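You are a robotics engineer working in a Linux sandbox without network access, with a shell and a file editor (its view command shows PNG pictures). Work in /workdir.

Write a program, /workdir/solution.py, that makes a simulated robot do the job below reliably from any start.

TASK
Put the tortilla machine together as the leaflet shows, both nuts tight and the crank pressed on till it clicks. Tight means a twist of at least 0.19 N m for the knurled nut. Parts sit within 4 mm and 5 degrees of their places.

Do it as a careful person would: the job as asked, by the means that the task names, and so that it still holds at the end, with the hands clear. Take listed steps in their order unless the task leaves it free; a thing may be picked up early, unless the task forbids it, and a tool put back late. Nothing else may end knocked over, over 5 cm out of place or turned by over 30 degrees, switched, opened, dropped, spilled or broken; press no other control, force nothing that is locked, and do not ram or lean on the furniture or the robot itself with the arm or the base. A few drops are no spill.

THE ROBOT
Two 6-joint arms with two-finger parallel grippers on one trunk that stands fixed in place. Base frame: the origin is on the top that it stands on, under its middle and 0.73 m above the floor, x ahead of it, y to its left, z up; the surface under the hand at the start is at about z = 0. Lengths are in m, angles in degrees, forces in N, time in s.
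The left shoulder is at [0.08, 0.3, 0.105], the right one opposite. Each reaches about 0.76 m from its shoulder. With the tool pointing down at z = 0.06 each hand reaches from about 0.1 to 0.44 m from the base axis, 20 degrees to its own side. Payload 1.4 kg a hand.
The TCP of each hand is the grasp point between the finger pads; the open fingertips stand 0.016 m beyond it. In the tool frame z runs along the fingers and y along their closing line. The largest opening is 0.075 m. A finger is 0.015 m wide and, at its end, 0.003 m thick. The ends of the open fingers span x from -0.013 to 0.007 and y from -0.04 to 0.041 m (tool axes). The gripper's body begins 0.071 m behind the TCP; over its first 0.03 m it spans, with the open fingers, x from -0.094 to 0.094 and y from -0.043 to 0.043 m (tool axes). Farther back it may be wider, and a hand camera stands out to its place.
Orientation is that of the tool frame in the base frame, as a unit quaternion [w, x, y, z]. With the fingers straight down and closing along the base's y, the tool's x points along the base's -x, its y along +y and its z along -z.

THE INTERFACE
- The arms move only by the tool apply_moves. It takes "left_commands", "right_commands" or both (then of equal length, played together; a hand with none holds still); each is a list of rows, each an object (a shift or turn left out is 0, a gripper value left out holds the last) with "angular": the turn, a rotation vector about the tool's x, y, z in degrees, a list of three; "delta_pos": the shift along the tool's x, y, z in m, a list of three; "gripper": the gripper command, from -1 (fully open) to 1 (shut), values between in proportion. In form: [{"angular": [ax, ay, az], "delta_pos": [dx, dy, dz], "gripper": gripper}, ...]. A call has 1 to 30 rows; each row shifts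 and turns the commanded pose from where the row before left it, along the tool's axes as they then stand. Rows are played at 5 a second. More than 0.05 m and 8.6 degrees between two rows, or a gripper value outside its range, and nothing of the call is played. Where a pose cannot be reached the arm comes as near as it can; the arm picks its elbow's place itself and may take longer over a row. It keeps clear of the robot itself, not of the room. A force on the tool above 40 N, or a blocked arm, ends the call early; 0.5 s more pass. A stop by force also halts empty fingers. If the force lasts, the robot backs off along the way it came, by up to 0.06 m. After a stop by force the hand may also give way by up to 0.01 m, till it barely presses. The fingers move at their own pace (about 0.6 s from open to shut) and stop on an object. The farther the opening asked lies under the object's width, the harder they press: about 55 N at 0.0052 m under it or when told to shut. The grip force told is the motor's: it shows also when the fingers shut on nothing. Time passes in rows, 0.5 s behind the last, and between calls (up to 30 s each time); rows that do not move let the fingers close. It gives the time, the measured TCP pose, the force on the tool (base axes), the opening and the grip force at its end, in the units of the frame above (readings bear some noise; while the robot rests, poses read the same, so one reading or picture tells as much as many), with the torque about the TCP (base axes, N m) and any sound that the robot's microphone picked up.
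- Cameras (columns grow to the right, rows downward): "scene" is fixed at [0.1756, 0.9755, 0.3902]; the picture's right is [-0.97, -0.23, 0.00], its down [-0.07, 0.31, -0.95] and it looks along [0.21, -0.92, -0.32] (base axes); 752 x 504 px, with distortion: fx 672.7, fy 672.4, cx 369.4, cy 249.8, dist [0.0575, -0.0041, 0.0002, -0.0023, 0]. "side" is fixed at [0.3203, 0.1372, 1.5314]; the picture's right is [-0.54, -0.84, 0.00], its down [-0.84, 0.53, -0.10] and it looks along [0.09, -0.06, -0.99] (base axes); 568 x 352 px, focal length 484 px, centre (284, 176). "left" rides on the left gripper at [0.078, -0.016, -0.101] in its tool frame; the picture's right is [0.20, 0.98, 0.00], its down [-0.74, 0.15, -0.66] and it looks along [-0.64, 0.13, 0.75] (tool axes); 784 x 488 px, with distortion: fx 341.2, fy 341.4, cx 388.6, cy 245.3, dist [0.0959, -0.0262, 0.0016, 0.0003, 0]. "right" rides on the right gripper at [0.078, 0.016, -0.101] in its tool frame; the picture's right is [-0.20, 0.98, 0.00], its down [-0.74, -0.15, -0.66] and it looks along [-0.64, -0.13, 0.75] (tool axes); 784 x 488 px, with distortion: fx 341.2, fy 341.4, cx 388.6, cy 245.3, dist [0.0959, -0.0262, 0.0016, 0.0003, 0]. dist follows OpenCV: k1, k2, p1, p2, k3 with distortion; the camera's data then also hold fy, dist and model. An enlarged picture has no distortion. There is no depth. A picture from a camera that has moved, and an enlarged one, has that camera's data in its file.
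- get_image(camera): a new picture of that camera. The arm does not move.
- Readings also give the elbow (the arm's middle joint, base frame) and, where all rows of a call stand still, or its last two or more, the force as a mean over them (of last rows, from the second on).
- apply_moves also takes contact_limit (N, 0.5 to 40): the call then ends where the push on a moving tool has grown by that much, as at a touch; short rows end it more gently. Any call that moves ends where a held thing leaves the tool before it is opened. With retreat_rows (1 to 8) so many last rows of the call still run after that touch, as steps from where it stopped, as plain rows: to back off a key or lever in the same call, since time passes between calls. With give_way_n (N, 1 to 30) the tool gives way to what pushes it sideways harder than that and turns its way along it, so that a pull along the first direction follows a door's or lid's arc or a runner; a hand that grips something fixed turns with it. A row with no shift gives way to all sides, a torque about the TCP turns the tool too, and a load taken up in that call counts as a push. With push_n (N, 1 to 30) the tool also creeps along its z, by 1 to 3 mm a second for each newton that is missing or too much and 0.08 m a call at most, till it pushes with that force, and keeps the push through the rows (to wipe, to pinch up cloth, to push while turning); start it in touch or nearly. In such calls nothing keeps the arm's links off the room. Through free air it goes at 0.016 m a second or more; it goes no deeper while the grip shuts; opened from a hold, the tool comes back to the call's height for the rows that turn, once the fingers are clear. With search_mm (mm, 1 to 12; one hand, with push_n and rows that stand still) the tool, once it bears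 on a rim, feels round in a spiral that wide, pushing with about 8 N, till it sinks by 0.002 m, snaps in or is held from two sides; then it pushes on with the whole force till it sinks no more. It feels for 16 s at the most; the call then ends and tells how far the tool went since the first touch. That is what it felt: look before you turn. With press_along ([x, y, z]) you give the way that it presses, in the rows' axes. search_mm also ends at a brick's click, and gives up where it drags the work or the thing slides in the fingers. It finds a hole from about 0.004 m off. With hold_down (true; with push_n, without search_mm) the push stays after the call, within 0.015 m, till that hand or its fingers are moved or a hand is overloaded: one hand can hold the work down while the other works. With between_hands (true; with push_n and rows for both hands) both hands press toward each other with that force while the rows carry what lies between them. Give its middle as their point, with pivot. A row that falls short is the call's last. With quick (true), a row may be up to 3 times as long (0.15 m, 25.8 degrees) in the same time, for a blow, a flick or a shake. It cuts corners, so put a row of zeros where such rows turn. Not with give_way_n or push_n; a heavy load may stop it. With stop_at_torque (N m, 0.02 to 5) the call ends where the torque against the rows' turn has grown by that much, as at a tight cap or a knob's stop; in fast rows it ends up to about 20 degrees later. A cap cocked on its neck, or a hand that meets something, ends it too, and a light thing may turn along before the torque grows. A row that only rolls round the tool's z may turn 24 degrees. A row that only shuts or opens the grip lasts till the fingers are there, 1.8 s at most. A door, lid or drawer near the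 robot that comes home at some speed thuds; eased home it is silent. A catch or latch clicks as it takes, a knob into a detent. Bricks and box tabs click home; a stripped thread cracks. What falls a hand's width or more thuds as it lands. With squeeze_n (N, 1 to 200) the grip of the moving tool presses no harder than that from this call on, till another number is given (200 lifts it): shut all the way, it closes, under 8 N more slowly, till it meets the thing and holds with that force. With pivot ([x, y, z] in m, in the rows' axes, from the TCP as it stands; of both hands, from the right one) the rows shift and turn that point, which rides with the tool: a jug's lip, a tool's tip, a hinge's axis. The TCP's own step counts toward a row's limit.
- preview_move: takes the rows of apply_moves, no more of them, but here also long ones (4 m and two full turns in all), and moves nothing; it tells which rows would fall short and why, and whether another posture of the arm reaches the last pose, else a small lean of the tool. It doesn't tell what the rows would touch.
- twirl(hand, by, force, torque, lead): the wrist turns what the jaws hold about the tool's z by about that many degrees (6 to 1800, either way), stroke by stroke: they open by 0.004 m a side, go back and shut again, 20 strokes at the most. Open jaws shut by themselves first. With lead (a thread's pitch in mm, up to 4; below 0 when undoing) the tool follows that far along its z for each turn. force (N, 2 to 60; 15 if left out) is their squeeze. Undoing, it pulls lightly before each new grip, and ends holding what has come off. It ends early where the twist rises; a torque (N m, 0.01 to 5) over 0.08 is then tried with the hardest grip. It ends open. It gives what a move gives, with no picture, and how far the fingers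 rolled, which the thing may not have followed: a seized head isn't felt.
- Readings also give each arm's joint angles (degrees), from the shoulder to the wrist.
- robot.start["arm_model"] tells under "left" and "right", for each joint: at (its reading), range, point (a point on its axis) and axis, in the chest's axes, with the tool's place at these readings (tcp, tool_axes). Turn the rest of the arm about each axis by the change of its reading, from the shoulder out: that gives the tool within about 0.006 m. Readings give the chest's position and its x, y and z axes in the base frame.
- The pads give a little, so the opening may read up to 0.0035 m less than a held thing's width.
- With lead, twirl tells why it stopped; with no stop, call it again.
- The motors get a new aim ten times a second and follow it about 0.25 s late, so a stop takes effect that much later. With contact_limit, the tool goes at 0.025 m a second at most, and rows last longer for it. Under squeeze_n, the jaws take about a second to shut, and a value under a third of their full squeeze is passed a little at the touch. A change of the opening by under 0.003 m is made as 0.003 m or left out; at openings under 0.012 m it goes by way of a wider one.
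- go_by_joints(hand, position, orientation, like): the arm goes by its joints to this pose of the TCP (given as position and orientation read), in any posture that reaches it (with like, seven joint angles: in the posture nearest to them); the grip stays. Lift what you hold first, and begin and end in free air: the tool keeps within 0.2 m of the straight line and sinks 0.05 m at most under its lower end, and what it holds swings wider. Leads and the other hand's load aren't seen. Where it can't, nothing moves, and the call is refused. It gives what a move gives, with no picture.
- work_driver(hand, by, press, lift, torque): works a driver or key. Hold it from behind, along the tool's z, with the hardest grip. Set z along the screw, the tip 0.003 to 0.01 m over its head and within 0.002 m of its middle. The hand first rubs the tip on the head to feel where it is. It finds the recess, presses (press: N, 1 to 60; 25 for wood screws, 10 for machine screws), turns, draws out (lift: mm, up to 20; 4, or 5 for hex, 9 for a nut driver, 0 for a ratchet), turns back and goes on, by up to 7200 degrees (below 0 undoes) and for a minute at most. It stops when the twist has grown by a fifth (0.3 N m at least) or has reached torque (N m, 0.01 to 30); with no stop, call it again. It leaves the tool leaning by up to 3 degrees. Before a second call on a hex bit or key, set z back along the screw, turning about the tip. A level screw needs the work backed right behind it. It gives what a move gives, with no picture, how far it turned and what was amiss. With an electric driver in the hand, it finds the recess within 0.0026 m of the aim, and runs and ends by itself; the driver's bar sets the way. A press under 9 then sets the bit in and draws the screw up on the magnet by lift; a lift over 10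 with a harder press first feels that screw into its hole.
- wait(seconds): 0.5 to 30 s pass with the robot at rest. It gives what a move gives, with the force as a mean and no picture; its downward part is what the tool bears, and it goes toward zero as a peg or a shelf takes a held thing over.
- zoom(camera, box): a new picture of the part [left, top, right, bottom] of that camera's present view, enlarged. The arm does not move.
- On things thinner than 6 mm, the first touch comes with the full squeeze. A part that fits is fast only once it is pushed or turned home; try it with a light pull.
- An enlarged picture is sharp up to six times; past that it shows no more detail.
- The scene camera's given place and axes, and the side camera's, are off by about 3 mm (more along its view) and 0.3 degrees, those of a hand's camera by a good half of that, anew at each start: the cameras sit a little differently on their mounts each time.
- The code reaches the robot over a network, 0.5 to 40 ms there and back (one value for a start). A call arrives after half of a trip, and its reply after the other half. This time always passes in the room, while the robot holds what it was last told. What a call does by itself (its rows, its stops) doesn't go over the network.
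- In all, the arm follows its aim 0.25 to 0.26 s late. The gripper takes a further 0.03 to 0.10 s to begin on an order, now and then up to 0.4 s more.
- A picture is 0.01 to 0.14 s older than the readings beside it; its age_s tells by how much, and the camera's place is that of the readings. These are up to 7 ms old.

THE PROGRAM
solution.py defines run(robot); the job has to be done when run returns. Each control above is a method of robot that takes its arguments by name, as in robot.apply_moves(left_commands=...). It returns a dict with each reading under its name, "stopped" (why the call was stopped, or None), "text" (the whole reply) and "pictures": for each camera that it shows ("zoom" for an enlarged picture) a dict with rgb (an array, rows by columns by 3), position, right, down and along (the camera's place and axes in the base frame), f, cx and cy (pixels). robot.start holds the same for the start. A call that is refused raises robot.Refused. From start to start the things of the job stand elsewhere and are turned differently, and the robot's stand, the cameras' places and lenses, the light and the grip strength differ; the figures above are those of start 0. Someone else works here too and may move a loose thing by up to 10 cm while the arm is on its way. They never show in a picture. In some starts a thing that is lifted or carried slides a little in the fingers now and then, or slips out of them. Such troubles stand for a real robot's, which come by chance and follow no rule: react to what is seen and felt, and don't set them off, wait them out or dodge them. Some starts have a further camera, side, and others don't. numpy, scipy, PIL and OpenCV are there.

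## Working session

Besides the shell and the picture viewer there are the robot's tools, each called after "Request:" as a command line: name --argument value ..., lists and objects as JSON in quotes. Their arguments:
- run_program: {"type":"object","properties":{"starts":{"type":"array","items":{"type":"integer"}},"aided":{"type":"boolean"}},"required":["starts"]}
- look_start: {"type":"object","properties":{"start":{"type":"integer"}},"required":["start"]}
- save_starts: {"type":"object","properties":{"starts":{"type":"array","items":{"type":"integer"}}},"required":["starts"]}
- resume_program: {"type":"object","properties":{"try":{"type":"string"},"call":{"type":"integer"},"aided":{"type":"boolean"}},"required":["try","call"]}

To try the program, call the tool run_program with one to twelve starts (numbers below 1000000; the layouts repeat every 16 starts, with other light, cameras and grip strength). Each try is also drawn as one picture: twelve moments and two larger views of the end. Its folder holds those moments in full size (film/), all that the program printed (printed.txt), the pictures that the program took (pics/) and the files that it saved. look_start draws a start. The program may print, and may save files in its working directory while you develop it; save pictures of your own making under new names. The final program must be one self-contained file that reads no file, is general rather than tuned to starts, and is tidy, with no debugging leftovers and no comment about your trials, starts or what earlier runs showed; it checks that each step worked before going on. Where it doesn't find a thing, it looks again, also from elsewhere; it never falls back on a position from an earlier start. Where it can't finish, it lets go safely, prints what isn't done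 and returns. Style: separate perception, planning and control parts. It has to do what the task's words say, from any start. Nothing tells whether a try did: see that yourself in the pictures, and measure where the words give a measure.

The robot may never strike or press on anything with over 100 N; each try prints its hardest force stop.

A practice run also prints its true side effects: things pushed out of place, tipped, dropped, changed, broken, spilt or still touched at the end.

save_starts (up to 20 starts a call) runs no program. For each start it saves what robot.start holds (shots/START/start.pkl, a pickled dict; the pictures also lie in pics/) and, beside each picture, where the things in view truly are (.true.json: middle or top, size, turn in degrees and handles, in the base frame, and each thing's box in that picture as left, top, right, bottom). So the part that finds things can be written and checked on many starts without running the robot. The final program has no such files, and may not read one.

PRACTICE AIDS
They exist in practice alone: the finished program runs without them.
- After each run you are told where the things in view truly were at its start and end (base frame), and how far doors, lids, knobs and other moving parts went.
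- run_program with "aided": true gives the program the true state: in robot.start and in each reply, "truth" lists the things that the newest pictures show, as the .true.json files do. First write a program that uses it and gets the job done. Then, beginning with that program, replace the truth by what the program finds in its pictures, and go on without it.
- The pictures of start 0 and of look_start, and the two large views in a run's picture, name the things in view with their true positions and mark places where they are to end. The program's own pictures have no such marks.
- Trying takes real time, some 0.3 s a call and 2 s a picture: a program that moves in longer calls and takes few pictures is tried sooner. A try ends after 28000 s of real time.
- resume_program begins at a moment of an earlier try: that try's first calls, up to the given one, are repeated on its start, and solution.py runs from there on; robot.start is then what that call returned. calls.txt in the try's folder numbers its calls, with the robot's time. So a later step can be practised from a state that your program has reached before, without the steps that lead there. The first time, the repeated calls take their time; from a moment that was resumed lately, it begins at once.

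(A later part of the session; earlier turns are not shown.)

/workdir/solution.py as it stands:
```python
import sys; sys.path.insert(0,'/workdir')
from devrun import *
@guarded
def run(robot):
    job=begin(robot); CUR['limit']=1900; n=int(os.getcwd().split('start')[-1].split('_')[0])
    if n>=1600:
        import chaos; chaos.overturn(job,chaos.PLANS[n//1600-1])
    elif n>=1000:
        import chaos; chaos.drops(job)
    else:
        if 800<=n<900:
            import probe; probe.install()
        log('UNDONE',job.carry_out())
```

Request:
run_program --starts '[125,800,801,802,803,804,805,815,811]' --aided true

```text
start 125: the program ran to its end; ended at 1901 s after 1051 calls; force stops 0; side effects: tm hopper is still touched; picture: runs/035_start125/film.png
truly, at the start (base frame, m): tortilla machine frame middle [0.325, 0.045, 0.062], turned -90.0 degrees; white roller middle [0.375, 0.353, 0.035], turned -180.0 degrees; blue roller middle [0.295, 0.364, 0.035], turned -180.0 degrees; bearing bar middle [0.44, 0.24, 0.022], turned -90.0 degrees; bearing bar middle [0.434, 0.314, 0.022], turned 1.0 degrees; gear guard middle [0.469, 0.385, 0.058], turned 0.0 degrees; dough hopper middle [0.483, -0.208, 0.034], turned -93.0 degrees; hopper lid middle [0.509, -0.354, 0.025], turned -99.0 degrees; tortilla slide middle [0.356, -0.193, 0.023], turned -93.0 degrees; knurled nut middle [0.488, 0.306, 0.016], turned 176.0 degrees; knurled nut middle [0.221, 0.301, 0.008], turned -158.0 degrees; machine crank middle [0.35, -0.351, 0.018], turned -3.0 degrees; parts board middle [0.38, 0.315, 0.02], turned -90.0 degrees; parts board middle [0.409, -0.272, 0.004], turned -93.0 degrees; tortilla machine leaflet middle [0.625, 0.3, 0.133],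 turned -90.0 degrees; glass cloth middle [0.665, -0.192, 0.151], its own corners [[0.763, -0.255, 0.049], [0.587, -0.117, 0.047], [0.576, -0.129, 0.05], [0.745, -0.27, 0.05]], 13% lying open
truly, at the end (base frame, m): tortilla machine frame middle [0.325, 0.045, 0.062], turned -90.0 degrees; white roller middle [0.348, 0.026, 0.08], turned -180.0 degrees; blue roller middle [0.302, 0.037, 0.08], turned -180.0 degrees; bearing bar middle [0.326, 0.101, 0.099], turned -89.0 degrees; bearing bar middle [0.324, -0.036, 0.099], turned -90.0 degrees; gear guard middle [0.325, 0.122, 0.061], turned -90.0 degrees; dough hopper middle [0.325, 0.033, 0.136], turned -90.0 degrees; hopper lid middle [0.509, -0.354, 0.025], turned -99.0 degrees; tortilla slide middle [0.356, -0.193, 0.023], turned -93.0 degrees; knurled nut middle [0.325, 0.101, 0.12], turned -13.0 degrees; knurled nut middle [0.325, -0.035, 0.12], turned -78.0 degrees; machine crank middle [0.35, -0.351, 0.018], turned -3.0 degrees; parts board middle [0.409, -0.272, 0.004], turned -93.0 degrees; parts board middle [0.38, 0.315, 0.02], turned -90.0 degrees; tortilla machine leaflet middle [0.625, 0.3, 0.133], turned -90.0 degrees; glass cloth middle [0.665, -0.192, 0.151], its own corners [[0.763, -0.255, 0.049], [0.587, -0.117, 0.047], [0.576, -0.129, 0.05], [0.745, -0.27, 0.05]], 13% lying open
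truly, parts that move: second towel arm turns from 0 (shut) to 122 (open) degrees: 77 at the start, 77 to 77 on the way, 77 at the end; lowest towel arm turns from 0 (shut) to 122 (open) degrees: 42 at the start, 42 to 42 on the way, 42 at the end; third towel arm turns from 0 (shut) to 122 (open) degrees: 117 at the start, 117 to 117 on the way, 117 at the end
hopper: the hopper does not go in
hopper: the hopper does not go in
hopper: the hopper does not go in
hopper: the hopper does not go in
hopper: the hopper does not go in

start 800: the program ran to its end; ended at 978 s after 540 calls; force stops 0; side effects: none; picture: runs/035_start800/film.png
truly, at the start (base frame, m): tortilla machine frame middle [0.325, 0.045, 0.062], turned -90.0 degrees; white roller middle [0.375, 0.353, 0.035], turned -180.0 degrees; blue roller middle [0.295, 0.364, 0.035], turned -180.0 degrees; bearing bar middle [0.446, 0.171, 0.018], turned 153.0 degrees; bearing bar middle [0.432, 0.434, 0.022], turned -174.0 degrees; gear guard middle [0.469, 0.385, 0.058], turned 0.0 degrees; dough hopper middle [0.494, -0.234, 0.032], turned -93.0 degrees; hopper lid middle [0.462, -0.392, 0.025], turned -128.0 degrees; tortilla slide middle [0.323, -0.198, 0.023], turned -94.0 degrees; knurled nut middle [0.436, 0.292, 0.016], turned 30.0 degrees; knurled nut middle [0.289, 0.2, 0.016], turned -90.0 degrees; machine crank middle [0.315, -0.356, 0.018], turned -4.0 degrees; parts board middle [0.38, 0.315, 0.02], turned -90.0 degrees; parts board middle [0.375, -0.277, 0.004], turned -94.0 degrees; tortilla machine leaflet middle [0.625, 0.3, 0.133], turned -90.0 degrees; glass cloth middle [0.665, -0.192, 0.151], its own corners [[0.763, -0.255, 0.049], [0.587, -0.117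, 0.047], [0.576, -0.129, 0.05], [0.745, -0.27, 0.05]], 13% lying open
truly, at the end (base frame, m): tortilla machine frame middle [0.325, 0.045, 0.062], turned -90.0 degrees; white roller middle [0.349, 0.027, 0.08], turned 180.0 degrees; blue roller middle [0.301, 0.037, 0.08], turned 180.0 degrees; bearing bar middle [0.324, -0.036, 0.099], turned -90.0 degrees; bearing bar middle [0.325, 0.101, 0.099], turned 90.0 degrees; gear guard middle [0.325, 0.122, 0.061], turned -90.0 degrees; dough hopper middle [0.325, 0.033, 0.131], turned -90.0 degrees; hopper lid middle [0.324, 0.033, 0.168], turned -90.0 degrees; tortilla slide middle [0.321, 0.032, 0.027], turned -90.0 degrees; knurled nut middle [0.325, 0.101, 0.12], turned -156.0 degrees; knurled nut middle [0.325, -0.035, 0.12], turned -93.0 degrees; machine crank middle [0.348, -0.085, 0.054], turned 179.0 degrees; parts board middle [0.38, 0.315, 0.02], turned -90.0 degrees; parts board middle [0.375, -0.277, 0.004], turned -94.0 degrees; tortilla machine leaflet middle [0.625, 0.3, 0.133], turned -90.0 degrees; pot cloth middle [0.656, -0.434, 0.222], its own corners [[0.739, -0.352, 0.134], [0.563, -0.482, 0.12], [0.57, -0.512, 0.143], [0.751, -0.377, 0.127]], 14% lying open
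truly, parts that move: second towel arm turns from 0 (shut) to 122 (open) degrees: 77 at the start, 77 to 77 on the way, 77 at the end; third towel arm turns from 0 (shut) to 122 (open) degrees: 117 at the start, 117 to 117 on the way, 117 at the end; lowest towel arm turns from 0 (shut) to 122 (open) degrees: 42 at the start, 42 to 42 on the way, 42 at the end

start 801: the program ran to its end; ended at 1132 s after 640 calls; force stops 0; side effects: none; picture: runs/035_start801/film.png
truly, at the start (base frame, m): tortilla machine frame middle [0.325, 0.045, 0.062], turned -90.0 degrees; white roller middle [0.375, 0.353, 0.035], turned -180.0 degrees; blue roller middle [0.295, 0.364, 0.035], turned -180.0 degrees; bearing bar middle [0.44, 0.24, 0.022], turned -90.0 degrees; bearing bar middle [0.454, 0.166, 0.022], turned 86.0 degrees; gear guard middle [0.469, 0.385, 0.058], turned 0.0 degrees; dough hopper middle [0.459, -0.188, 0.034], turned -81.0 degrees; hopper lid middle [0.487, -0.379, 0.025], turned -48.0 degrees; tortilla slide middle [0.332, -0.2, 0.023], turned -81.0 degrees; knurled nut middle [0.345, 0.2, 0.016], turned -90.0 degrees; knurled nut middle [0.289, 0.2, 0.016], turned -90.0 degrees; machine crank middle [0.358, -0.355, 0.018], turned 9.0 degrees; parts board middle [0.38, 0.315, 0.02], turned -90.0 degrees; parts board middle [0.399, -0.265, 0.004], turned -81.0 degrees; tortilla machine leaflet middle [0.625, 0.3, 0.133], turned -90.0 degrees; glass cloth middle [0.665, -0.192, 0.151], its own corners [[0.763, -0.255, 0.049], [0.587, -0.117, 0.047], [0.576, -0.129, 0.05], [0.745, -0.27, 0.05]], 13% lying open
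truly, at the end (base frame, m): tortilla machine frame middle [0.325, 0.045, 0.062], turned -90.0 degrees; white roller middle [0.349, 0.028, 0.08], turned 180.0 degrees; blue roller middle [0.302, 0.037, 0.08], turned 180.0 degrees; bearing bar middle [0.325, 0.102, 0.099], turned -90.0 degrees; bearing bar middle [0.324, -0.034, 0.099], turned 89.0 degrees; gear guard middle [0.326, 0.122, 0.061], turned -90.0 degrees; dough hopper middle [0.326, 0.034, 0.131], turned -90.0 degrees; hopper lid middle [0.327, 0.035, 0.168], turned -90.0 degrees; tortilla slide middle [0.321, 0.032, 0.027], turned -90.0 degrees; knurled nut middle [0.325, 0.101, 0.12], turned 104.0 degrees; knurled nut middle [0.325, -0.035, 0.12], turned -90.0 degrees; machine crank middle [0.347, -0.085, 0.054], turned 180.0 degrees; parts board middle [0.38, 0.315, 0.02], turned -90.0 degrees; parts board middle [0.399, -0.265, 0.004], turned -81.0 degrees; tortilla machine leaflet middle [0.625, 0.3, 0.133], turned -90.0 degrees; pot cloth middle [0.656, -0.434, 0.222], its own corners [[0.739, -0.352, 0.134], [0.563, -0.482, 0.12], [0.57, -0.512, 0.143], [0.751, -0.377, 0.127]], 14% lying open
truly, parts that move: second towel arm turns from 0 (shut) to 122 (open) degrees: 77 at the start, 77 to 77 on the way, 77 at the end; lowest towel arm turns from 0 (shut) to 122 (open) degrees: 42 at the start, 42 to 42 on the way, 42 at the end
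slide: the slide is not yet at its stop

start 802: the program ran to its end; ended at 1041 s after 590 calls; force stops 0; side effects: none; picture: runs/035_start802/film.png
truly, at the start (base frame, m): tortilla machine frame middle [0.325, 0.145, 0.062], turned -90.0 degrees; white roller middle [0.375, 0.453, 0.035], turned -180.0 degrees; blue roller middle [0.295, 0.464, 0.035], turned -180.0 degrees; bearing bar middle [0.44, 0.34, 0.022], turned -90.0 degrees; bearing bar middle [0.44, 0.288, 0.022], turned -90.0 degrees; gear guard middle [0.469, 0.485, 0.058], turned 0.0 degrees; dough hopper middle [0.439, -0.089, 0.034], turned -85.0 degrees; hopper lid middle [0.515, -0.275, 0.024], turned -19.0 degrees; tortilla slide middle [0.312, -0.092, 0.023], turned -85.0 degrees; knurled nut middle [0.345, 0.3, 0.016], turned -90.0 degrees; knurled nut middle [0.227, 0.408, 0.008], turned 83.0 degrees; machine crank middle [0.327, -0.249, 0.018], turned 5.0 degrees; parts board middle [0.374, -0.162, 0.004], turned -85.0 degrees; pot cloth middle [0.656, -0.334, 0.222], its own corners [[0.739, -0.252, 0.134], [0.563, -0.382, 0.12], [0.57, -0.412, 0.143], [0.751, -0.277, 0.127]], 14% lying open; parts board middle [0.38, 0.415, 0.02], turned -90.0 degrees; second towel arm middle [0.657, -0.206, 0.28], turned to 77.0 degrees (shut 0.0, open 122.0)
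truly, at the end (base frame, m): tortilla machine frame middle [0.325, 0.145, 0.062], turned -90.0 degrees; white roller middle [0.349, 0.127, 0.08], turned -180.0 degrees; blue roller middle [0.302, 0.137, 0.08], turned -180.0 degrees; bearing bar middle [0.325, 0.065, 0.099], turned -90.0 degrees; bearing bar middle [0.325, 0.201, 0.1], turned -90.0 degrees; gear guard middle [0.325, 0.223, 0.062], turned -90.0 degrees; dough hopper middle [0.325, 0.133, 0.131], turned -90.0 degrees; hopper lid middle [0.325, 0.134, 0.168], turned 90.0 degrees; tortilla slide middle [0.321, 0.132, 0.027], turned -90.0 degrees; knurled nut middle [0.325, 0.065, 0.12], turned -21.0 degrees; knurled nut middle [0.325, 0.201, 0.12], turned -112.0 degrees; machine crank middle [0.347, 0.014, 0.054], turned 180.0 degrees; parts board middle [0.38, 0.415, 0.02], turned -90.0 degrees; parts board middle [0.374, -0.162, 0.004], turned -85.0 degrees; tortilla machine leaflet middle [0.619, 0.422, 0.133], turned -90.0 degrees; pot cloth middle [0.656, -0.334, 0.222], its own corners [[0.739, -0.252, 0.134], [0.563, -0.382, 0.12], [0.57, -0.412, 0.143], [0.751, -0.277, 0.127]], 14% lying open
truly, parts that move: second towel arm turns from 0 (shut) to 122 (open) degrees: 77 at the start, 77 to 77 on the way, 77 at the end; third towel arm turns from 0 (shut) to 122 (open) degrees: 117 at the start, 117 to 117 on the way, 117 at the end; lowest towel arm turns from 0 (shut) to 122 (open) degrees: 42 at the start, 42 to 42 on the way, 42 at the end
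nut: the left hand was stopped (stopped in row 21 (left hand): the held thing left the tool; the commanded pose is now the measured one)

start 803: the program ran to its end; ended at 1287 s after 736 calls; force stops 4, the hardest at 45 N; side effects: none; picture: runs/035_start803/film.png
truly, at the start (base frame, m): tortilla machine frame middle [0.325, 0.095, 0.062], turned -90.0 degrees; white roller middle [0.379, 0.415, 0.035], turned -179.0 degrees; blue roller middle [0.299, 0.425, 0.035], turned -179.0 degrees; bearing bar middle [0.437, 0.335, 0.022], turned 5.0 degrees; bearing bar middle [0.447, 0.251, 0.022], turned -89.0 degrees; gear guard middle [0.473, 0.449, 0.058], turned 1.0 degrees; dough hopper middle [0.446, -0.174, 0.034], turned -87.0 degrees; hopper lid middle [0.472, -0.38, 0.025], turned -22.0 degrees; tortilla slide middle [0.319, -0.174, 0.023], turned -87.0 degrees; knurled nut middle [0.352, 0.262, 0.016], turned -89.0 degrees; knurled nut middle [0.296, 0.261, 0.016], turned -89.0 degrees; machine crank middle [0.33, -0.331, 0.018], turned 3.0 degrees; parts board middle [0.38, -0.246, 0.004], turned -87.0 degrees; parts board middle [0.385, 0.377, 0.02], turned -89.0 degrees; tortilla machine leaflet middle [0.625, 0.35, 0.133], turned -90.0 degrees; pot cloth middle [0.656, -0.384, 0.222], its own corners [[0.739, -0.302, 0.134], [0.563, -0.432, 0.12], [0.57, -0.462, 0.143], [0.751, -0.327, 0.127]], 14% lying open
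truly, at the end (base frame, m): tortilla machine frame middle [0.325, 0.095, 0.062], turned -90.0 degrees; white roller middle [0.349, 0.078, 0.08], turned -180.0 degrees; blue roller middle [0.302, 0.086, 0.08], turned 180.0 degrees; bearing bar middle [0.326, 0.15, 0.099], turned 91.0 degrees; bearing bar middle [0.325, 0.014, 0.099], turned -90.0 degrees; gear guard middle [0.325, 0.173, 0.062], turned -90.0 degrees; dough hopper middle [0.325, 0.083, 0.131], turned -90.0 degrees; hopper lid middle [0.325, 0.082, 0.168], turned 90.0 degrees; tortilla slide middle [0.321, 0.082, 0.027], turned -90.0 degrees; knurled nut middle [0.325, 0.151, 0.12], turned -104.0 degrees; knurled nut middle [0.325, 0.015, 0.12], turned -10.0 degrees; machine crank middle [0.347, -0.035, 0.054], turned 180.0 degrees; parts board middle [0.385, 0.377, 0.02], turned -89.0 degrees; parts board middle [0.417, -0.255, 0.004], turned -89.0 degrees; tortilla machine leaflet middle [0.625, 0.35, 0.133], turned -90.0 degrees; pot cloth middle [0.656, -0.384, 0.222], its own corners [[0.739, -0.302, 0.134], [0.563, -0.432, 0.12], [0.57, -0.462, 0.143], [0.751, -0.327, 0.127]], 14% lying open
truly, parts that move: second towel arm turns from 0 (shut) to 122 (open) degrees: 77 at the start, 77 to 77 on the way, 77 at the end; third towel arm turns from 0 (shut) to 122 (open) degrees: 117 at the start, 117 to 117 on the way, 117 at the end; lowest towel arm turns from 0 (shut) to 122 (open) degrees: 42 at the start, 42 to 42 on the way, 42 at the end
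slide: the right hand was stopped (stopped in row 2 (right hand): the force on the tool passed its limit at 45 N (the readings are from after the stop); the commanded pose is now the measured one)
slide: the right hand was stopped (stopped in row 3 (right hand): the force on the tool passed its limit at 43 N (the readings are from after the stop); the commanded pose is now the measured one)
slide: the right hand was stopped (stopped in row 2 (right hand): the force on the tool passed its limit at 42 N (the readings are from after the stop); the commanded pose is now the measured one)
slide: the right hand was stopped (stopped in row 4 (right hand): the force on the tool passed its limit at 41 N (the readings are from after the stop); the commanded pose is now the measured one)
slide: the slide is not where it was
crank: the crank is not where it was

start 804: the program ran to its end; ended at 1005 s after 554 calls; force stops 0; side effects: none; picture: runs/035_start804/film.png
truly, at the start (base frame, m): tortilla machine frame middle [0.325, -0.005, 0.062], turned -90.0 degrees; white roller middle [0.375, 0.303, 0.035], turned -180.0 degrees; blue roller middle [0.295, 0.314, 0.035], turned -180.0 degrees; bearing bar middle [0.44, 0.19, 0.022], turned -90.0 degrees; bearing bar middle [0.44, 0.138, 0.022], turned -90.0 degrees; gear guard middle [0.469, 0.335, 0.058], turned 0.0 degrees; dough hopper middle [0.471, -0.251, 0.034], turned -96.0 degrees; hopper lid middle [0.431, -0.46, 0.025], turned 90.0 degrees; tortilla slide middle [0.345, -0.23, 0.023], turned -96.0 degrees; knurled nut middle [0.446, 0.249, 0.016], turned 143.0 degrees; knurled nut middle [0.236, 0.229, 0.008], turned -120.0 degrees; machine crank middle [0.331, -0.387, 0.018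], turned -6.0 degrees; parts board middle [0.38, 0.265, 0.02], turned -90.0 degrees; parts board middle [0.393, -0.31, 0.004], turned -96.0 degrees; tortilla machine leaflet middle [0.62, 0.242, 0.133], turned -90.0 degrees; glass cloth middle [0.665, -0.242, 0.151], its own corners [[0.763, -0.305, 0.049], [0.587, -0.167, 0.047], [0.576, -0.179, 0.05], [0.745, -0.32, 0.05]], 13% lying open
truly, at the end (base frame, m): tortilla machine frame middle [0.325, -0.005, 0.062], turned -90.0 degrees; white roller middle [0.349, -0.023, 0.08], turned -180.0 degrees; blue roller middle [0.302, -0.013, 0.08], turned -180.0 degrees; bearing bar middle [0.325, -0.086, 0.099], turned -90.0 degrees; bearing bar middle [0.326, 0.051, 0.099], turned -90.0 degrees; gear guard middle [0.325, 0.073, 0.062], turned -90.0 degrees; dough hopper middle [0.325, -0.017, 0.131], turned 90.0 degrees; hopper lid middle [0.324, -0.017, 0.167], turned 90.0 degrees; tortilla slide middle [0.321, -0.018, 0.027], turned -90.0 degrees; knurled nut middle [0.325, 0.051, 0.12], turned 59.0 degrees; knurled nut middle [0.325, -0.085, 0.12], turned 154.0 degrees; machine crank middle [0.347, -0.136, 0.054], turned 180.0 degrees; parts board middle [0.393, -0.31, 0.004], turned -96.0 degrees; parts board middle [0.38, 0.265, 0.02], turned -90.0 degrees; pot cloth middle [0.656, -0.484, 0.222], its own corners [[0.739, -0.402, 0.134], [0.563, -0.532, 0.12], [0.57, -0.562, 0.143], [0.751, -0.427, 0.127]], 14% lying open; second towel arm middle [0.657, -0.356, 0.28], turned to 77.0 degrees (shut 0.0, open 122.0)
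truly, parts that move: second towel arm turns from 0 (shut) to 122 (open) degrees: 77 at the start, 77 to 77 on the way, 77 at the end; lowest towel arm turns from 0 (shut) to 122 (open) degrees: 42 at the start, 42 to 42 on the way, 42 at the end
nut: the nut is not where it was

start 805: the program ran to its end; ended at 1171 s after 638 calls; force stops 0; side effects: none; picture: runs/035_start805/film.png
truly, at the start (base frame, m): tortilla machine frame middle [0.325, 0.045, 0.062], turned -90.0 degrees; white roller middle [0.375, 0.353, 0.035], turned -180.0 degrees; blue roller middle [0.295, 0.364, 0.035], turned -180.0 degrees; bearing bar middle [0.44, 0.24, 0.022], turned -90.0 degrees; bearing bar middle [0.44, 0.188, 0.022], turned -90.0 degrees; gear guard middle [0.469, 0.385, 0.058], turned 0.0 degrees; dough hopper middle [0.485, -0.192, 0.034], turned -98.0 degrees; hopper lid middle [0.51, -0.352, 0.025], turned 50.0 degrees; tortilla slide middle [0.36, -0.167, 0.023], turned -98.0 degrees; knurled nut middle [0.345, 0.2, 0.016], turned -90.0 degrees; knurled nut middle [0.289, 0.2, 0.016], turned -90.0 degrees; machine crank middle [0.342, -0.324, 0.018], turned -8.0 degrees; parts board middle [0.38, 0.315, 0.02], turned -90.0 degrees; parts board middle [0.406, -0.249, 0.004], turned -98.0 degrees; tortilla machine leaflet middle [0.625, 0.3, 0.133], turned -90.0 degrees; glass cloth middle [0.665, -0.192, 0.151], its own corners [[0.763, -0.255, 0.049], [0.587, -0.117, 0.047], [0.576, -0.129, 0.05], [0.745, -0.27, 0.05]], 13% lying open
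truly, at the end (base frame, m): tortilla machine frame middle [0.325, 0.045, 0.062], turned -90.0 degrees; white roller middle [0.349, 0.028, 0.08], turned 180.0 degrees; blue roller middle [0.302, 0.035, 0.08], turned 180.0 degrees; bearing bar middle [0.324, -0.036, 0.099], turned -90.0 degrees; bearing bar middle [0.325, 0.1, 0.099], turned -89.0 degrees; gear guard middle [0.324, 0.122, 0.061], turned -90.0 degrees; dough hopper middle [0.325, 0.032, 0.131], turned -90.0 degrees; hopper lid middle [0.325, 0.033, 0.168], turned 90.0 degrees; tortilla slide middle [0.321, 0.032, 0.027], turned -90.0 degrees; knurled nut middle [0.325, 0.101, 0.12], turned 23.0 degrees; knurled nut middle [0.325, -0.035, 0.12], turned -45.0 degrees; machine crank middle [0.349, -0.085, 0.054], turned 1.0 degrees; parts board middle [0.379, 0.315, 0.02], turned -90.0 degrees; parts board middle [0.406, -0.249, 0.004], turned -98.0 degrees; tortilla machine leaflet middle [0.625, 0.3, 0.133], turned -90.0 degrees; pot cloth middle [0.656, -0.434, 0.222], its own corners [[0.739, -0.352, 0.134], [0.563, -0.482, 0.12], [0.57, -0.512, 0.143], [0.751, -0.377, 0.127]], 14% lying open
truly, parts that move: second towel arm turns from 0 (shut) to 122 (open) degrees: 77 at the start, 77 to 77 on the way, 77 at the end; third towel arm turns from 0 (shut) to 122 (open) degrees: 117 at the start, 117 to 117 on the way, 117 at the end; lowest towel arm turns from 0 (shut) to 122 (open) degrees: 42 at the start, 42 to 42 on the way, 42 at the end
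slide: the slide is not yet at its stop

start 815: the program ran to its end; ended at 1080 s after 581 calls; force stops 0; side effects: none; picture: runs/035_start815/film.png
truly, at the start (base frame, m): tortilla machine frame middle [0.325, -0.005, 0.062], turned -90.0 degrees; white roller middle [0.379, 0.322, 0.035], turned -179.0 degrees; blue roller middle [0.299, 0.332, 0.035], turned -179.0 degrees; bearing bar middle [0.445, 0.209, 0.022], turned -90.0 degrees; bearing bar middle [0.451, 0.128, 0.018], turned -28.0 degrees; gear guard middle [0.473, 0.354, 0.058], turned 0.0 degrees; dough hopper middle [0.476, -0.215, 0.034], turned -84.0 degrees; hopper lid middle [0.503, -0.422, 0.025], turned -77.0 degrees; tortilla slide middle [0.349, -0.221, 0.023], turned -84.0 degrees; knurled nut middle [0.386, 0.126, 0.011], turned -175.0 degrees; knurled nut middle [0.294, 0.168, 0.016], turned -90.0 degrees; machine crank middle [0.369, -0.378, 0.018], turned 6.0 degrees; parts board middle [0.384, 0.284, 0.02], turned -90.0 degrees; parts board middle [0.414, -0.29, 0.004], turned -84.0 degrees; tortilla machine leaflet middle [0.625, 0.25, 0.133], turned -90.0 degrees; glass cloth middle [0.665, -0.242, 0.151], its own corners [[0.763, -0.305, 0.049], [0.587, -0.167, 0.047], [0.576, -0.179, 0.05], [0.745, -0.32, 0.05]], 13% lying open
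truly, at the end (base frame, m): tortilla machine frame middle [0.325, -0.005, 0.062], turned -90.0 degrees; white roller middle [0.349, -0.022, 0.08], turned 180.0 degrees; blue roller middle [0.301, -0.014, 0.08], turned 180.0 degrees; bearing bar middle [0.324, -0.086, 0.099], turned -90.0 degrees; bearing bar middle [0.325, 0.051, 0.1], turned 90.0 degrees; gear guard middle [0.325, 0.073, 0.062], turned -90.0 degrees; dough hopper middle [0.324, -0.018, 0.131], turned -90.0 degrees; hopper lid middle [0.324, -0.017, 0.168], turned -90.0 degrees; tortilla slide middle [0.321, -0.019, 0.027], turned -90.0 degrees; knurled nut middle [0.325, 0.051, 0.12], turned -176.0 degrees; knurled nut middle [0.325, -0.085, 0.12], turned -179.0 degrees; parts board middle [0.385, 0.284, 0.02], turned -90.0 degrees; parts board middle [0.414, -0.29, 0.004], turned -84.0 degrees; pot cloth middle [0.656, -0.484, 0.222], its own corners [[0.739, -0.402, 0.134], [0.563, -0.532, 0.12], [0.57, -0.562, 0.143], [0.751, -0.427, 0.127]], 14% lying open; second towel arm middle [0.657, -0.356, 0.28], turned to 77.0 degrees (shut 0.0, open 122.0); tortilla machine leaflet middle [0.625, 0.25, 0.133], turned -90.0 degrees
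truly, parts that move: second towel arm turns from 0 (shut) to 122 (open) degrees: 77 at the start, 77 to 77 on the way, 77 at the end; lowest towel arm turns from 0 (shut) to 122 (open) degrees: 42 at the start, 42 to 42 on the way, 42 at the end

start 811: the program ran to its end; ended at 1011 s after 559 calls; force stops 0; side effects: none; picture: runs/035_start811/film.png
truly, at the start (base frame, m): tortilla machine frame middle [0.325, 0.145, 0.062], turned -90.0 degrees; white roller middle [0.375, 0.453, 0.035], turned -180.0 degrees; blue roller middle [0.295, 0.464, 0.035], turned -180.0 degrees; bearing bar middle [0.44, 0.34, 0.022], turned -90.0 degrees; bearing bar middle [0.418, 0.282, 0.022], turned 60.0 degrees; gear guard middle [0.469, 0.485, 0.058], turned 0.0 degrees; dough hopper middle [0.483, -0.015, 0.031], turned -114.0 degrees; hopper lid middle [0.458, -0.304, 0.025], turned 176.0 degrees; tortilla slide middle [0.323, -0.1, 0.023], turned -90.0 degrees; knurled nut middle [0.345, 0.3, 0.016], turned -90.0 degrees; knurled nut middle [0.289, 0.3, 0.016], turned -90.0 degrees; machine crank middle [0.326, -0.258, 0.018], turned 0.0 degrees; parts board middle [0.38, 0.415, 0.02], turned -90.0 degrees; parts board middle [0.38, -0.175, 0.004], turned -90.0 degrees; tortilla machine leaflet middle [0.619, 0.388, 0.133], turned -90.0 degrees; pot cloth middle [0.656, -0.334, 0.222], its own corners [[0.739, -0.252, 0.134], [0.563, -0.382, 0.12], [0.57, -0.412, 0.143], [0.751, -0.277, 0.127]], 14% lying open
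truly, at the end (base frame, m): tortilla machine frame middle [0.325, 0.145, 0.062], turned -90.0 degrees; white roller middle [0.349, 0.128, 0.08], turned 180.0 degrees; blue roller middle [0.301, 0.138, 0.08], turned 180.0 degrees; bearing bar middle [0.325, 0.201, 0.099], turned -90.0 degrees; bearing bar middle [0.325, 0.065, 0.1], turned 90.0 degrees; gear guard middle [0.324, 0.222, 0.061], turned -90.0 degrees; dough hopper middle [0.325, 0.133, 0.131], turned -90.0 degrees; hopper lid middle [0.325, 0.132, 0.168], turned -90.0 degrees; tortilla slide middle [0.321, 0.132, 0.027], turned -90.0 degrees; knurled nut middle [0.325, 0.065, 0.12], turned 97.0 degrees; knurled nut middle [0.325, 0.201, 0.12], turned 58.0 degrees; machine crank middle [0.347, 0.015, 0.054], turned 180.0 degrees; parts board middle [0.38, 0.415, 0.02], turned -90.0 degrees; parts board middle [0.38, -0.175, 0.004], turned -90.0 degrees; tortilla machine leaflet middle [0.619, 0.388, 0.133], turned -90.0 degrees; pot cloth middle [0.656, -0.334, 0.222], its own corners [[0.739, -0.252, 0.134], [0.563, -0.382, 0.12], [0.57, -0.412, 0.143], [0.751, -0.277, 0.127]], 14% lying open
truly, parts that move: second towel arm turns from 0 (shut) to 122 (open) degrees: 77 at the start, 77 to 77 on the way, 77 at the end; lowest towel arm turns from 0 (shut) to 122 (open) degrees: 42 at the start, 42 to 42 on the way, 42 at the end
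slide: the slide is not where it was
```

```bash
cd /workdir && cp sol_built_034.py solution.py; grep -h PROBE runs/035_start8*/log.txt | sed 's/\[[0-9]* [0-9]*s\] //' | cut -c1-120
```

```text
PROBE start right (-93.0, 0.12)
PROBE 0.19 True hand turned 14.4 tz 0.02 0.03 nut (-93.0, 0.12) (-93.0, 0.12)
PROBE 0.25 True hand turned 14.3 tz -0.04 -0.02 nut (-93.0, 0.12) (-93.0, 0.12)
PROBE 0.32 True hand turned 14.6 tz -0.07 0.01 nut (-93.0, 0.12) (-93.0, 0.12)
PROBE start left (-156.0, 0.12)
PROBE 0.19 True hand turned 10.7 tz -0.03 0.01 nut (-156.0, 0.12) (-156.0, 0.12)
PROBE 0.25 True hand turned 11.5 tz 0.0 -0.05 nut (-156.0, 0.12) (-156.0, 0.12)
PROBE 0.32 True hand turned 11.9 tz -0.05 -0.05 nut (-156.0, 0.12) (-156.0, 0.12)
PROBE start right (-90.0, 0.12)
PROBE 0.19 True hand turned 4.3 tz -0.02 -0.09 nut (-90.0, 0.12) (-90.0, 0.12)
PROBE 0.25 True hand turned 5.1 tz -0.02 -0.08 nut (-90.0, 0.12) (-90.0, 0.12)
PROBE 0.32 True hand turned 5.7 tz -0.08 -0.02 nut (-90.0, 0.12) (-91.0, 0.12)
PROBE start left (105.0, 0.12)
PROBE 0.19 True hand turned 0.4 tz -0.01 0.02 nut (105.0, 0.12) (105.0, 0.12)
PROBE 0.25 True hand turned 0.1 tz -0.02 0.05 nut (105.0, 0.12) (104.0, 0.12)
PROBE 0.32 True hand turned 0.4 tz 0.05 -0.06 nut (104.0, 0.12) (104.0, 0.12)
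PROBE start left (-21.0, 0.12)
PROBE 0.19 True hand turned 0.2 tz 0.11 0.06 nut (-21.0, 0.12) (-21.0, 0.12)
PROBE 0.25 True hand turned 0.6 tz 0.07 0.05 nut (-21.0, 0.12) (-21.0, 0.12)
PROBE 0.32 True hand turned 0.2 tz 0.06 0.09 nut (-21.0, 0.12) (-21.0, 0.12)
PROBE start left (-106.0, 0.121)
PROBE 0.19 True hand turned 0.4 tz 0.03 0.0 nut (-106.0, 0.121) (-106.0, 0.121)
PROBE 0.25 True hand turned 20.7 tz 0.01 -0.04 nut (-106.0, 0.121) (-108.0, 0.121)
PROBE 0.32 True hand turned 25.5 tz -0.03 0.01 nut (-108.0, 0.12) (-112.0, 0.12)
PROBE start left (-9.0, 0.12)
PROBE 0.19 True hand turned 1.0 tz 0.03 -0.01 nut (-9.0, 0.12) (-9.0, 0.12)
PROBE 0.25 True hand turned 18.9 tz 0.03 -0.02 nut (-9.0, 0.12) (-10.0, 0.12)
PROBE 0.32 True hand turned 19.9 tz -0.03 -0.02 nut (-10.0, 0.12) (-11.0, 0.12)
PROBE start left (-103.0, 0.12)
PROBE 0.19 True hand turned 0.2 tz 0.0 0.01 nut (-103.0, 0.12) (-103.0, 0.12)
PROBE 0.25 True hand turned 0.9 tz -0.03 -0.02 nut (-103.0, 0.12) (-103.0, 0.12)
PROBE 0.32 True hand turned 21.3 tz 0.02 -0.05 nut (-103.0, 0.12) (-104.0, 0.12)
PROBE start right (155.0, 0.12)
PROBE 0.19 True hand turned 13.9 tz -0.01 -0.03 nut (155.0, 0.12) (154.0, 0.12)
PROBE 0.25 True hand turned 13.2 tz -0.06 -0.04 nut (154.0, 0.12) (154.0, 0.12)
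PROBE 0.32 True hand turned 14.1 tz -0.02 -0.05 nut (154.0, 0.12) (154.0, 0.12)
PROBE start left (60.0, 0.12)
PROBE 0.19 True hand turned 13.7 tz -0.02 -0.08 nut (60.0, 0.12) (59.0, 0.12)
PROBE 0.25 True hand turned 12.4 tz -0.01 -0.04 nut (59.0, 0.12) (59.0, 0.12)
PROBE 0.32 True hand turned 13.3 tz -0.03 -0.05 nut (59.0, 0.12) (59.0, 0.12)
PROBE start right (-44.0, 0.12)
PROBE 0.19 True hand turned 12.3 tz -0.02 -0.02 nut (-44.0, 0.12) (-44.0, 0.12)
PROBE 0.25 True hand turned 14.3 tz -0.02 -0.01 nut (-44.0, 0.12) (-44.0, 0.12)
PROBE 0.32 True hand turned 14.1 tz -0.04 -0.03 nut (-44.0, 0.12) (-45.0, 0.12)
PROBE start left (24.0, 0.12)
PROBE 0.19 True hand turned 4.3 tz -0.03 -0.02 nut (24.0, 0.12) (24.0, 0.12)
PROBE 0.25 True hand turned 4.8 tz -0.04 -0.07 nut (24.0, 0.12) (24.0, 0.12)
PROBE 0.32 True hand turned 5.6 tz -0.02 0.0 nut (24.0, 0.12) (23.0, 0.12)
PROBE start left (105.0, 0.121)
PROBE 0.19 True hand turned 1.3 tz -0.01 -0.02 nut (105.0, 0.121) (104.0, 0.121)
PROBE 0.25 True hand turned 3.1 tz 0.02 -0.07 nut (104.0, 0.121) (101.0, 0.121)
PROBE 0.32 True hand turned 4.6 tz 0.03 -0.09 nut (101.0, 0.121) (97.0, 0.12)
PROBE start left (58.0, 0.12)
PROBE 0.19 True hand turned 5.1 tz -0.01 -0.01 nut (58.0, 0.12) (58.0, 0.12)
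PROBE 0.25 True hand turned 4.9 tz -0.02 -0.05 nut (58.0, 0.12) (58.0, 0.12)
PROBE 0.32 True hand turned 5.3 tz -0.06 0.02 nut (58.0, 0.12) (58.0, 0.12)
PROBE start right (-179.0, 0.12)
PROBE 0.19 True hand turned 8.0 tz -0.05 -0.04 nut (-179.0, 0.12) (-179.0, 0.12)
PROBE 0.25 True hand turned 8.4 tz -0.01 -0.03 nut (-179.0, 0.12) (-179.0, 0.12)
PROBE 0.32 True hand turned 9.9 tz -0.03 -0.01 nut (-179.0, 0.12) (-179.0, 0.12)
PROBE start left (-167.0, 0.121)
PROBE 0.19 True hand turned 17.3 tz 0.04 -0.08 nut (-167.0, 0.121) (-171.0, 0.121)
PROBE 0.25 True hand turned 18.6 tz -0.03 -0.09 nut (-171.0, 0.121) (-173.0, 0.121)
PROBE 0.32 True hand turned 22.8 tz 0.01 -0.11 nut (-173.0, 0.121) (-176.0, 0.12)
```

```bash
cd /workdir && grep -v " stroke" runs/035_start125/log.txt | awk '/DONE blue/{p=1} p' | grep -v "look . nut" | sed 's/ moved ([^)]*)//' | cut -c1-150 | head -120
```

```text
[100 171s] DONE blue roller (-23.2 -0.1 80.5|-0.1 -0.2 -0.0)
[100 171s] == checkpoint blue roller cpu 76 mem 326
[101 178s] KEY head pan, tilt [7.3, 60.3]
[102 181s] KEY head pan, tilt [7.3, 60.3]
[103 181s]  look l bearing bar merit 0.73  at (108.4 283.4 9.5|-0.0 -0.9 90.6) s(0.9 0.9 0.2|0.3 0.2 0.4) -
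[104 182s] KEY head pan, tilt [7.3, 60.3]
[105 182s]  look l bearing bar merit 0.74  at (108.5 283.5 9.3|-0.1 -0.8 90.5) s(0.8 0.8 0.2|0.3 0.1 0.3) -
[105 182s] approach bearing bar left c2.0 rel0.0 w18.0 (-6.4 0.0 27.3|0.0 140.0 0.0) 
[106 185s] KEY head pan, tilt [7.3, 60.3]
[107 186s] KEY head pan, tilt [7.3, 60.3]
[108 188s] KEY head pan, tilt [7.3, 60.3]
[108 188s]  fingers l 0.0 -> 17.2 F 55.4
[109 189s] KEY head pan, tilt [7.3, 60.3]
[110 189s]  look l bearing bar merit 0.75  at (107.0 284.3 36.0|0.4 0.1 90.9) s(1.2 1.2 0.3|0.7 0.4 0.5) -
[111 196s] KEY head pan, tilt [7.3, 60.3]
[112 196s]  look l bearing bar merit 0.71  at (0.9 -71.9 119.8|0.0 -0.6 -0.3) s(0.4 0.3 0.2|0.6 0.3 0.3) fram 0.70/1372
[113 198s] KEY head pan, tilt [7.3, 60.3]
[114 200s] KEY head pan, tilt [7.3, 60.3]
[115 201s] KEY head pan, tilt [7.3, 60.3]
[116 203s] KEY head pan, tilt [7.3, 60.3]
[117 203s]  look l bearing bar merit 0.71  at (-0.8 -68.0 108.6|-0.1 -0.1 0.1) s(0.4 0.2 0.2|0.6 0.3 0.3) fram 0.74/1461
[118 205s] KEY head pan, tilt [7.3, 60.3]
[119 206s] KEY head pan, tilt [7.3, 60.3]
[120 207s] KEY head pan, tilt [7.3, 60.3]
[121 208s] KEY head pan, tilt [7.3, 60.3]
[122 209s] KEY head pan, tilt [7.3, 60.3]
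[122 209s]  lower 22.5->-1.0: 0.8 [ 0. -1.  1.]
[123 210s] KEY head pan, tilt [7.3, 60.3]
[124 210s]  look l bearing bar merit 0.73  at (-0.1 -68.8 86.4|-0.1 -0.3 0.2) s(0.4 0.2 0.2|0.5 0.3 0.3) fram 0.72/1507
[125 211s] KEY head pan, tilt [7.3, 60.3]
[126 213s] KEY head pan, tilt [7.3, 60.3]
[127 213s]  look l bearing bar merit 0.73  at (-0.3 -68.2 86.5|1.7 -0.2 0.1) s(0.6 0.3 0.3|0.9 0.4 0.4) fram 0.73/1474
[127 213s] DONE bearing bar (-0.3 -68.2 86.5|1.7 -0.2 0.1)
[127 213s] == checkpoint bearing bar cpu 80 mem 326
[128 218s] KEY head pan, tilt [7.3, 60.3]
[129 218s]  look l bearing bar merit 0.88  at (114.2 208.6 9.0|-0.0 -0.1 0.2) s(0.9 0.9 0.2|0.3 0.1 0.3) -
[130 220s] KEY head pan, tilt [7.3, 60.3]
[131 220s]  look l bearing bar merit 0.86  at (114.0 208.6 9.0|0.2 -0.1 0.2) s(0.9 0.9 0.2|0.3 0.1 0.3) -
[131 220s] approach bearing bar left c1.0 rel1.5 w18.0 (-3.3 0.0 29.8|0.0 170.0 0.0) 
[132 222s] KEY head pan, tilt [7.3, 60.3]
[133 224s] KEY head pan, tilt [7.3, 60.3]
[134 226s] KEY head pan, tilt [7.3, 60.3]
[135 227s] KEY head pan, tilt [7.3, 60.3]
[135 227s]  fingers l 0.0 -> 17.2 F 55.0
[136 228s] KEY head pan, tilt [7.3, 60.3]
[137 228s]  look l bearing bar merit 0.77  at (112.6 209.4 37.2|1.9 0.5 -0.0) s(1.4 1.4 0.6|0.8 0.5 0.5) -
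[138 232s] KEY head pan, tilt [7.3, 60.3]
[139 232s]  look l bearing bar merit 0.78  at (0.0 65.0 118.8|-0.2 -0.3 0.5) s(0.4 0.3 0.3|0.7 0.4 0.3) blue 0.79/805
[140 235s] KEY head pan, tilt [7.3, 60.3]
[141 236s] KEY head pan, tilt [7.3, 60.3]
[142 236s]  look l bearing bar merit 0.75  at (-1.2 68.3 108.7|0.3 0.1 0.1) s(0.3 0.3 0.3|0.6 0.3 0.3) blue 0.82/942
[143 238s] KEY head pan, tilt [7.3, 60.3]
[144 240s] KEY head pan, tilt [7.3, 60.3]
[145 240s]  look l bearing bar merit 0.75  at (-0.6 67.3 108.1|-1.0 -0.3 0.1) s(0.3 0.2 0.3|0.6 0.3 0.3) blue 0.83/956
[146 241s] KEY head pan, tilt [7.3, 60.3]
[147 242s] KEY head pan, tilt [7.3, 60.3]
[148 243s] KEY head pan, tilt [7.3, 60.3]
[149 244s] KEY head pan, tilt [7.3, 60.3]
[150 245s] KEY head pan, tilt [7.3, 60.3]
[150 245s]  lower 22.5->0.5: 1.0 [ 2. -1.  3.]
[151 246s] KEY head pan, tilt [7.3, 60.3]
[152 246s]  look l bearing bar merit 0.77  at (-0.2 68.4 87.1|-0.4 -0.0 -0.0) s(0.3 0.2 0.3|0.5 0.4 0.3) blue 0.83/986
[153 248s] KEY head pan, tilt [7.3, 60.3]
[154 249s] KEY head pan, tilt [7.3, 60.3]
[155 249s]  look l bearing bar merit 0.83  at (-1.2 68.9 88.1|0.7 1.0 0.2) s(0.4 0.3 0.4|1.0 0.4 0.4) blue 0.84/976
[155 249s] DONE bearing bar (-1.2 68.9 88.1|0.7 1.0 0.2)
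[155 249s] == checkpoint bearing bar cpu 84 mem 326
[156 255s] KEY head pan, tilt [7.3, 60.3]
[158 256s] KEY head pan, tilt [7.3, 60.3]
[159 256s] approach nut left c0.8 rel0.0 w24.8 (-0.1 0.1 20.7|-61.1 -159.3 -5.3) 
[160 258s] KEY head pan, tilt [7.3, 60.3]
[161 260s] KEY head pan, tilt [7.3, 60.3]
[162 261s] KEY head pan, tilt [7.3, 60.3]
[162 261s]  fingers l 0.0 -> 22.2 F 55.2
[163 263s] KEY head pan, tilt [7.3, 60.3]
[165 269s] KEY head pan, tilt [7.3, 60.3]
[167 272s] KEY head pan, tilt [7.3, 60.3]
[168 273s] KEY head pan, tilt [7.3, 60.3]
[169 275s] KEY head pan, tilt [7.3, 60.3]
[170 277s] KEY head pan, tilt [7.3, 60.3]
[172 279s] KEY head pan, tilt [7.3, 60.3]
[173 281s] KEY head pan, tilt [7.3, 60.3]
[175 282s] KEY head pan, tilt [7.3, 60.3]
[176 283s] KEY head pan, tilt [7.3, 60.3]
[176 283s]  lower 7.0->-1.0: -0.6 [ 1. -0.  0.]
[177 284s] KEY head pan, tilt [7.3, 60.3]
[179 286s] KEY head pan, tilt [7.3, 60.3]
[180 287s] KEY head pan, tilt [7.3, 60.3]
[182 293s] KEY head pan, tilt [7.3, 60.3]
[183 300s] KEY head pan, tilt [7.3, 60.3]
[184 302s] KEY head pan, tilt [7.3, 60.3]
[186 303s] KEY head pan, tilt [7.3, 60.3]
[187 307s] KEY head pan, tilt [7.3, 60.3]
[188 311s] KEY head pan, tilt [7.3, 60.3]
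[189 315s] KEY head pan, tilt [7.3, 60.3]
[190 318s] KEY head pan, tilt [7.3, 60.3]
[191 322s] KEY head pan, tilt [7.3, 60.3]
[192 326s] KEY head pan, tilt [7.3, 60.3]
[194 330s] KEY head pan, tilt [7.3, 60.3]
[195 334s] KEY head pan, tilt [7.3, 60.3]
[196 338s] KEY head pan, tilt [7.3, 60.3]
[197 341s] KEY head pan, tilt [7.3, 60.3]
[198 345s] KEY head pan, tilt [7.3, 60.3]
[199 349s] KEY head pan, tilt [7.3, 60.3]
[201 353s] KEY head pan, tilt [7.3, 60.3]
[202 357s] KEY head pan, tilt [7.3, 60.3]
[203 361s] KEY head pan, tilt [7.3, 60.3]
[204 364s] KEY head pan, tilt [7.3, 60.3]
[205 368s] KEY head pan, tilt [7.3, 60.3]
[206 372s] KEY head pan, tilt [7.3, 60.3]
[208 376s] KEY head pan, tilt [7.3, 60.3]
[209 380s] KEY head pan, tilt [7.3, 60.3]
[210 384s] KEY head pan, tilt [7.3, 60.3]
[211 388s] KEY head pan, tilt [7.3, 60.3]
[213 392s] KEY head pan, tilt [7.3, 60.3]
[214 396s] KEY head pan, tilt [7.3, 60.3]
[216 400s] KEY head pan, tilt [7.3, 60.3]
[217 404s] KEY head pan, tilt [7.3, 60.3]
[219 408s] STOP apply_moves stopped in row 12 (right hand): the torque grew by the amount asked; the commanded pose is now the measured one
[219 408s] KEY head pan, tilt [7.3, 60.3]
```

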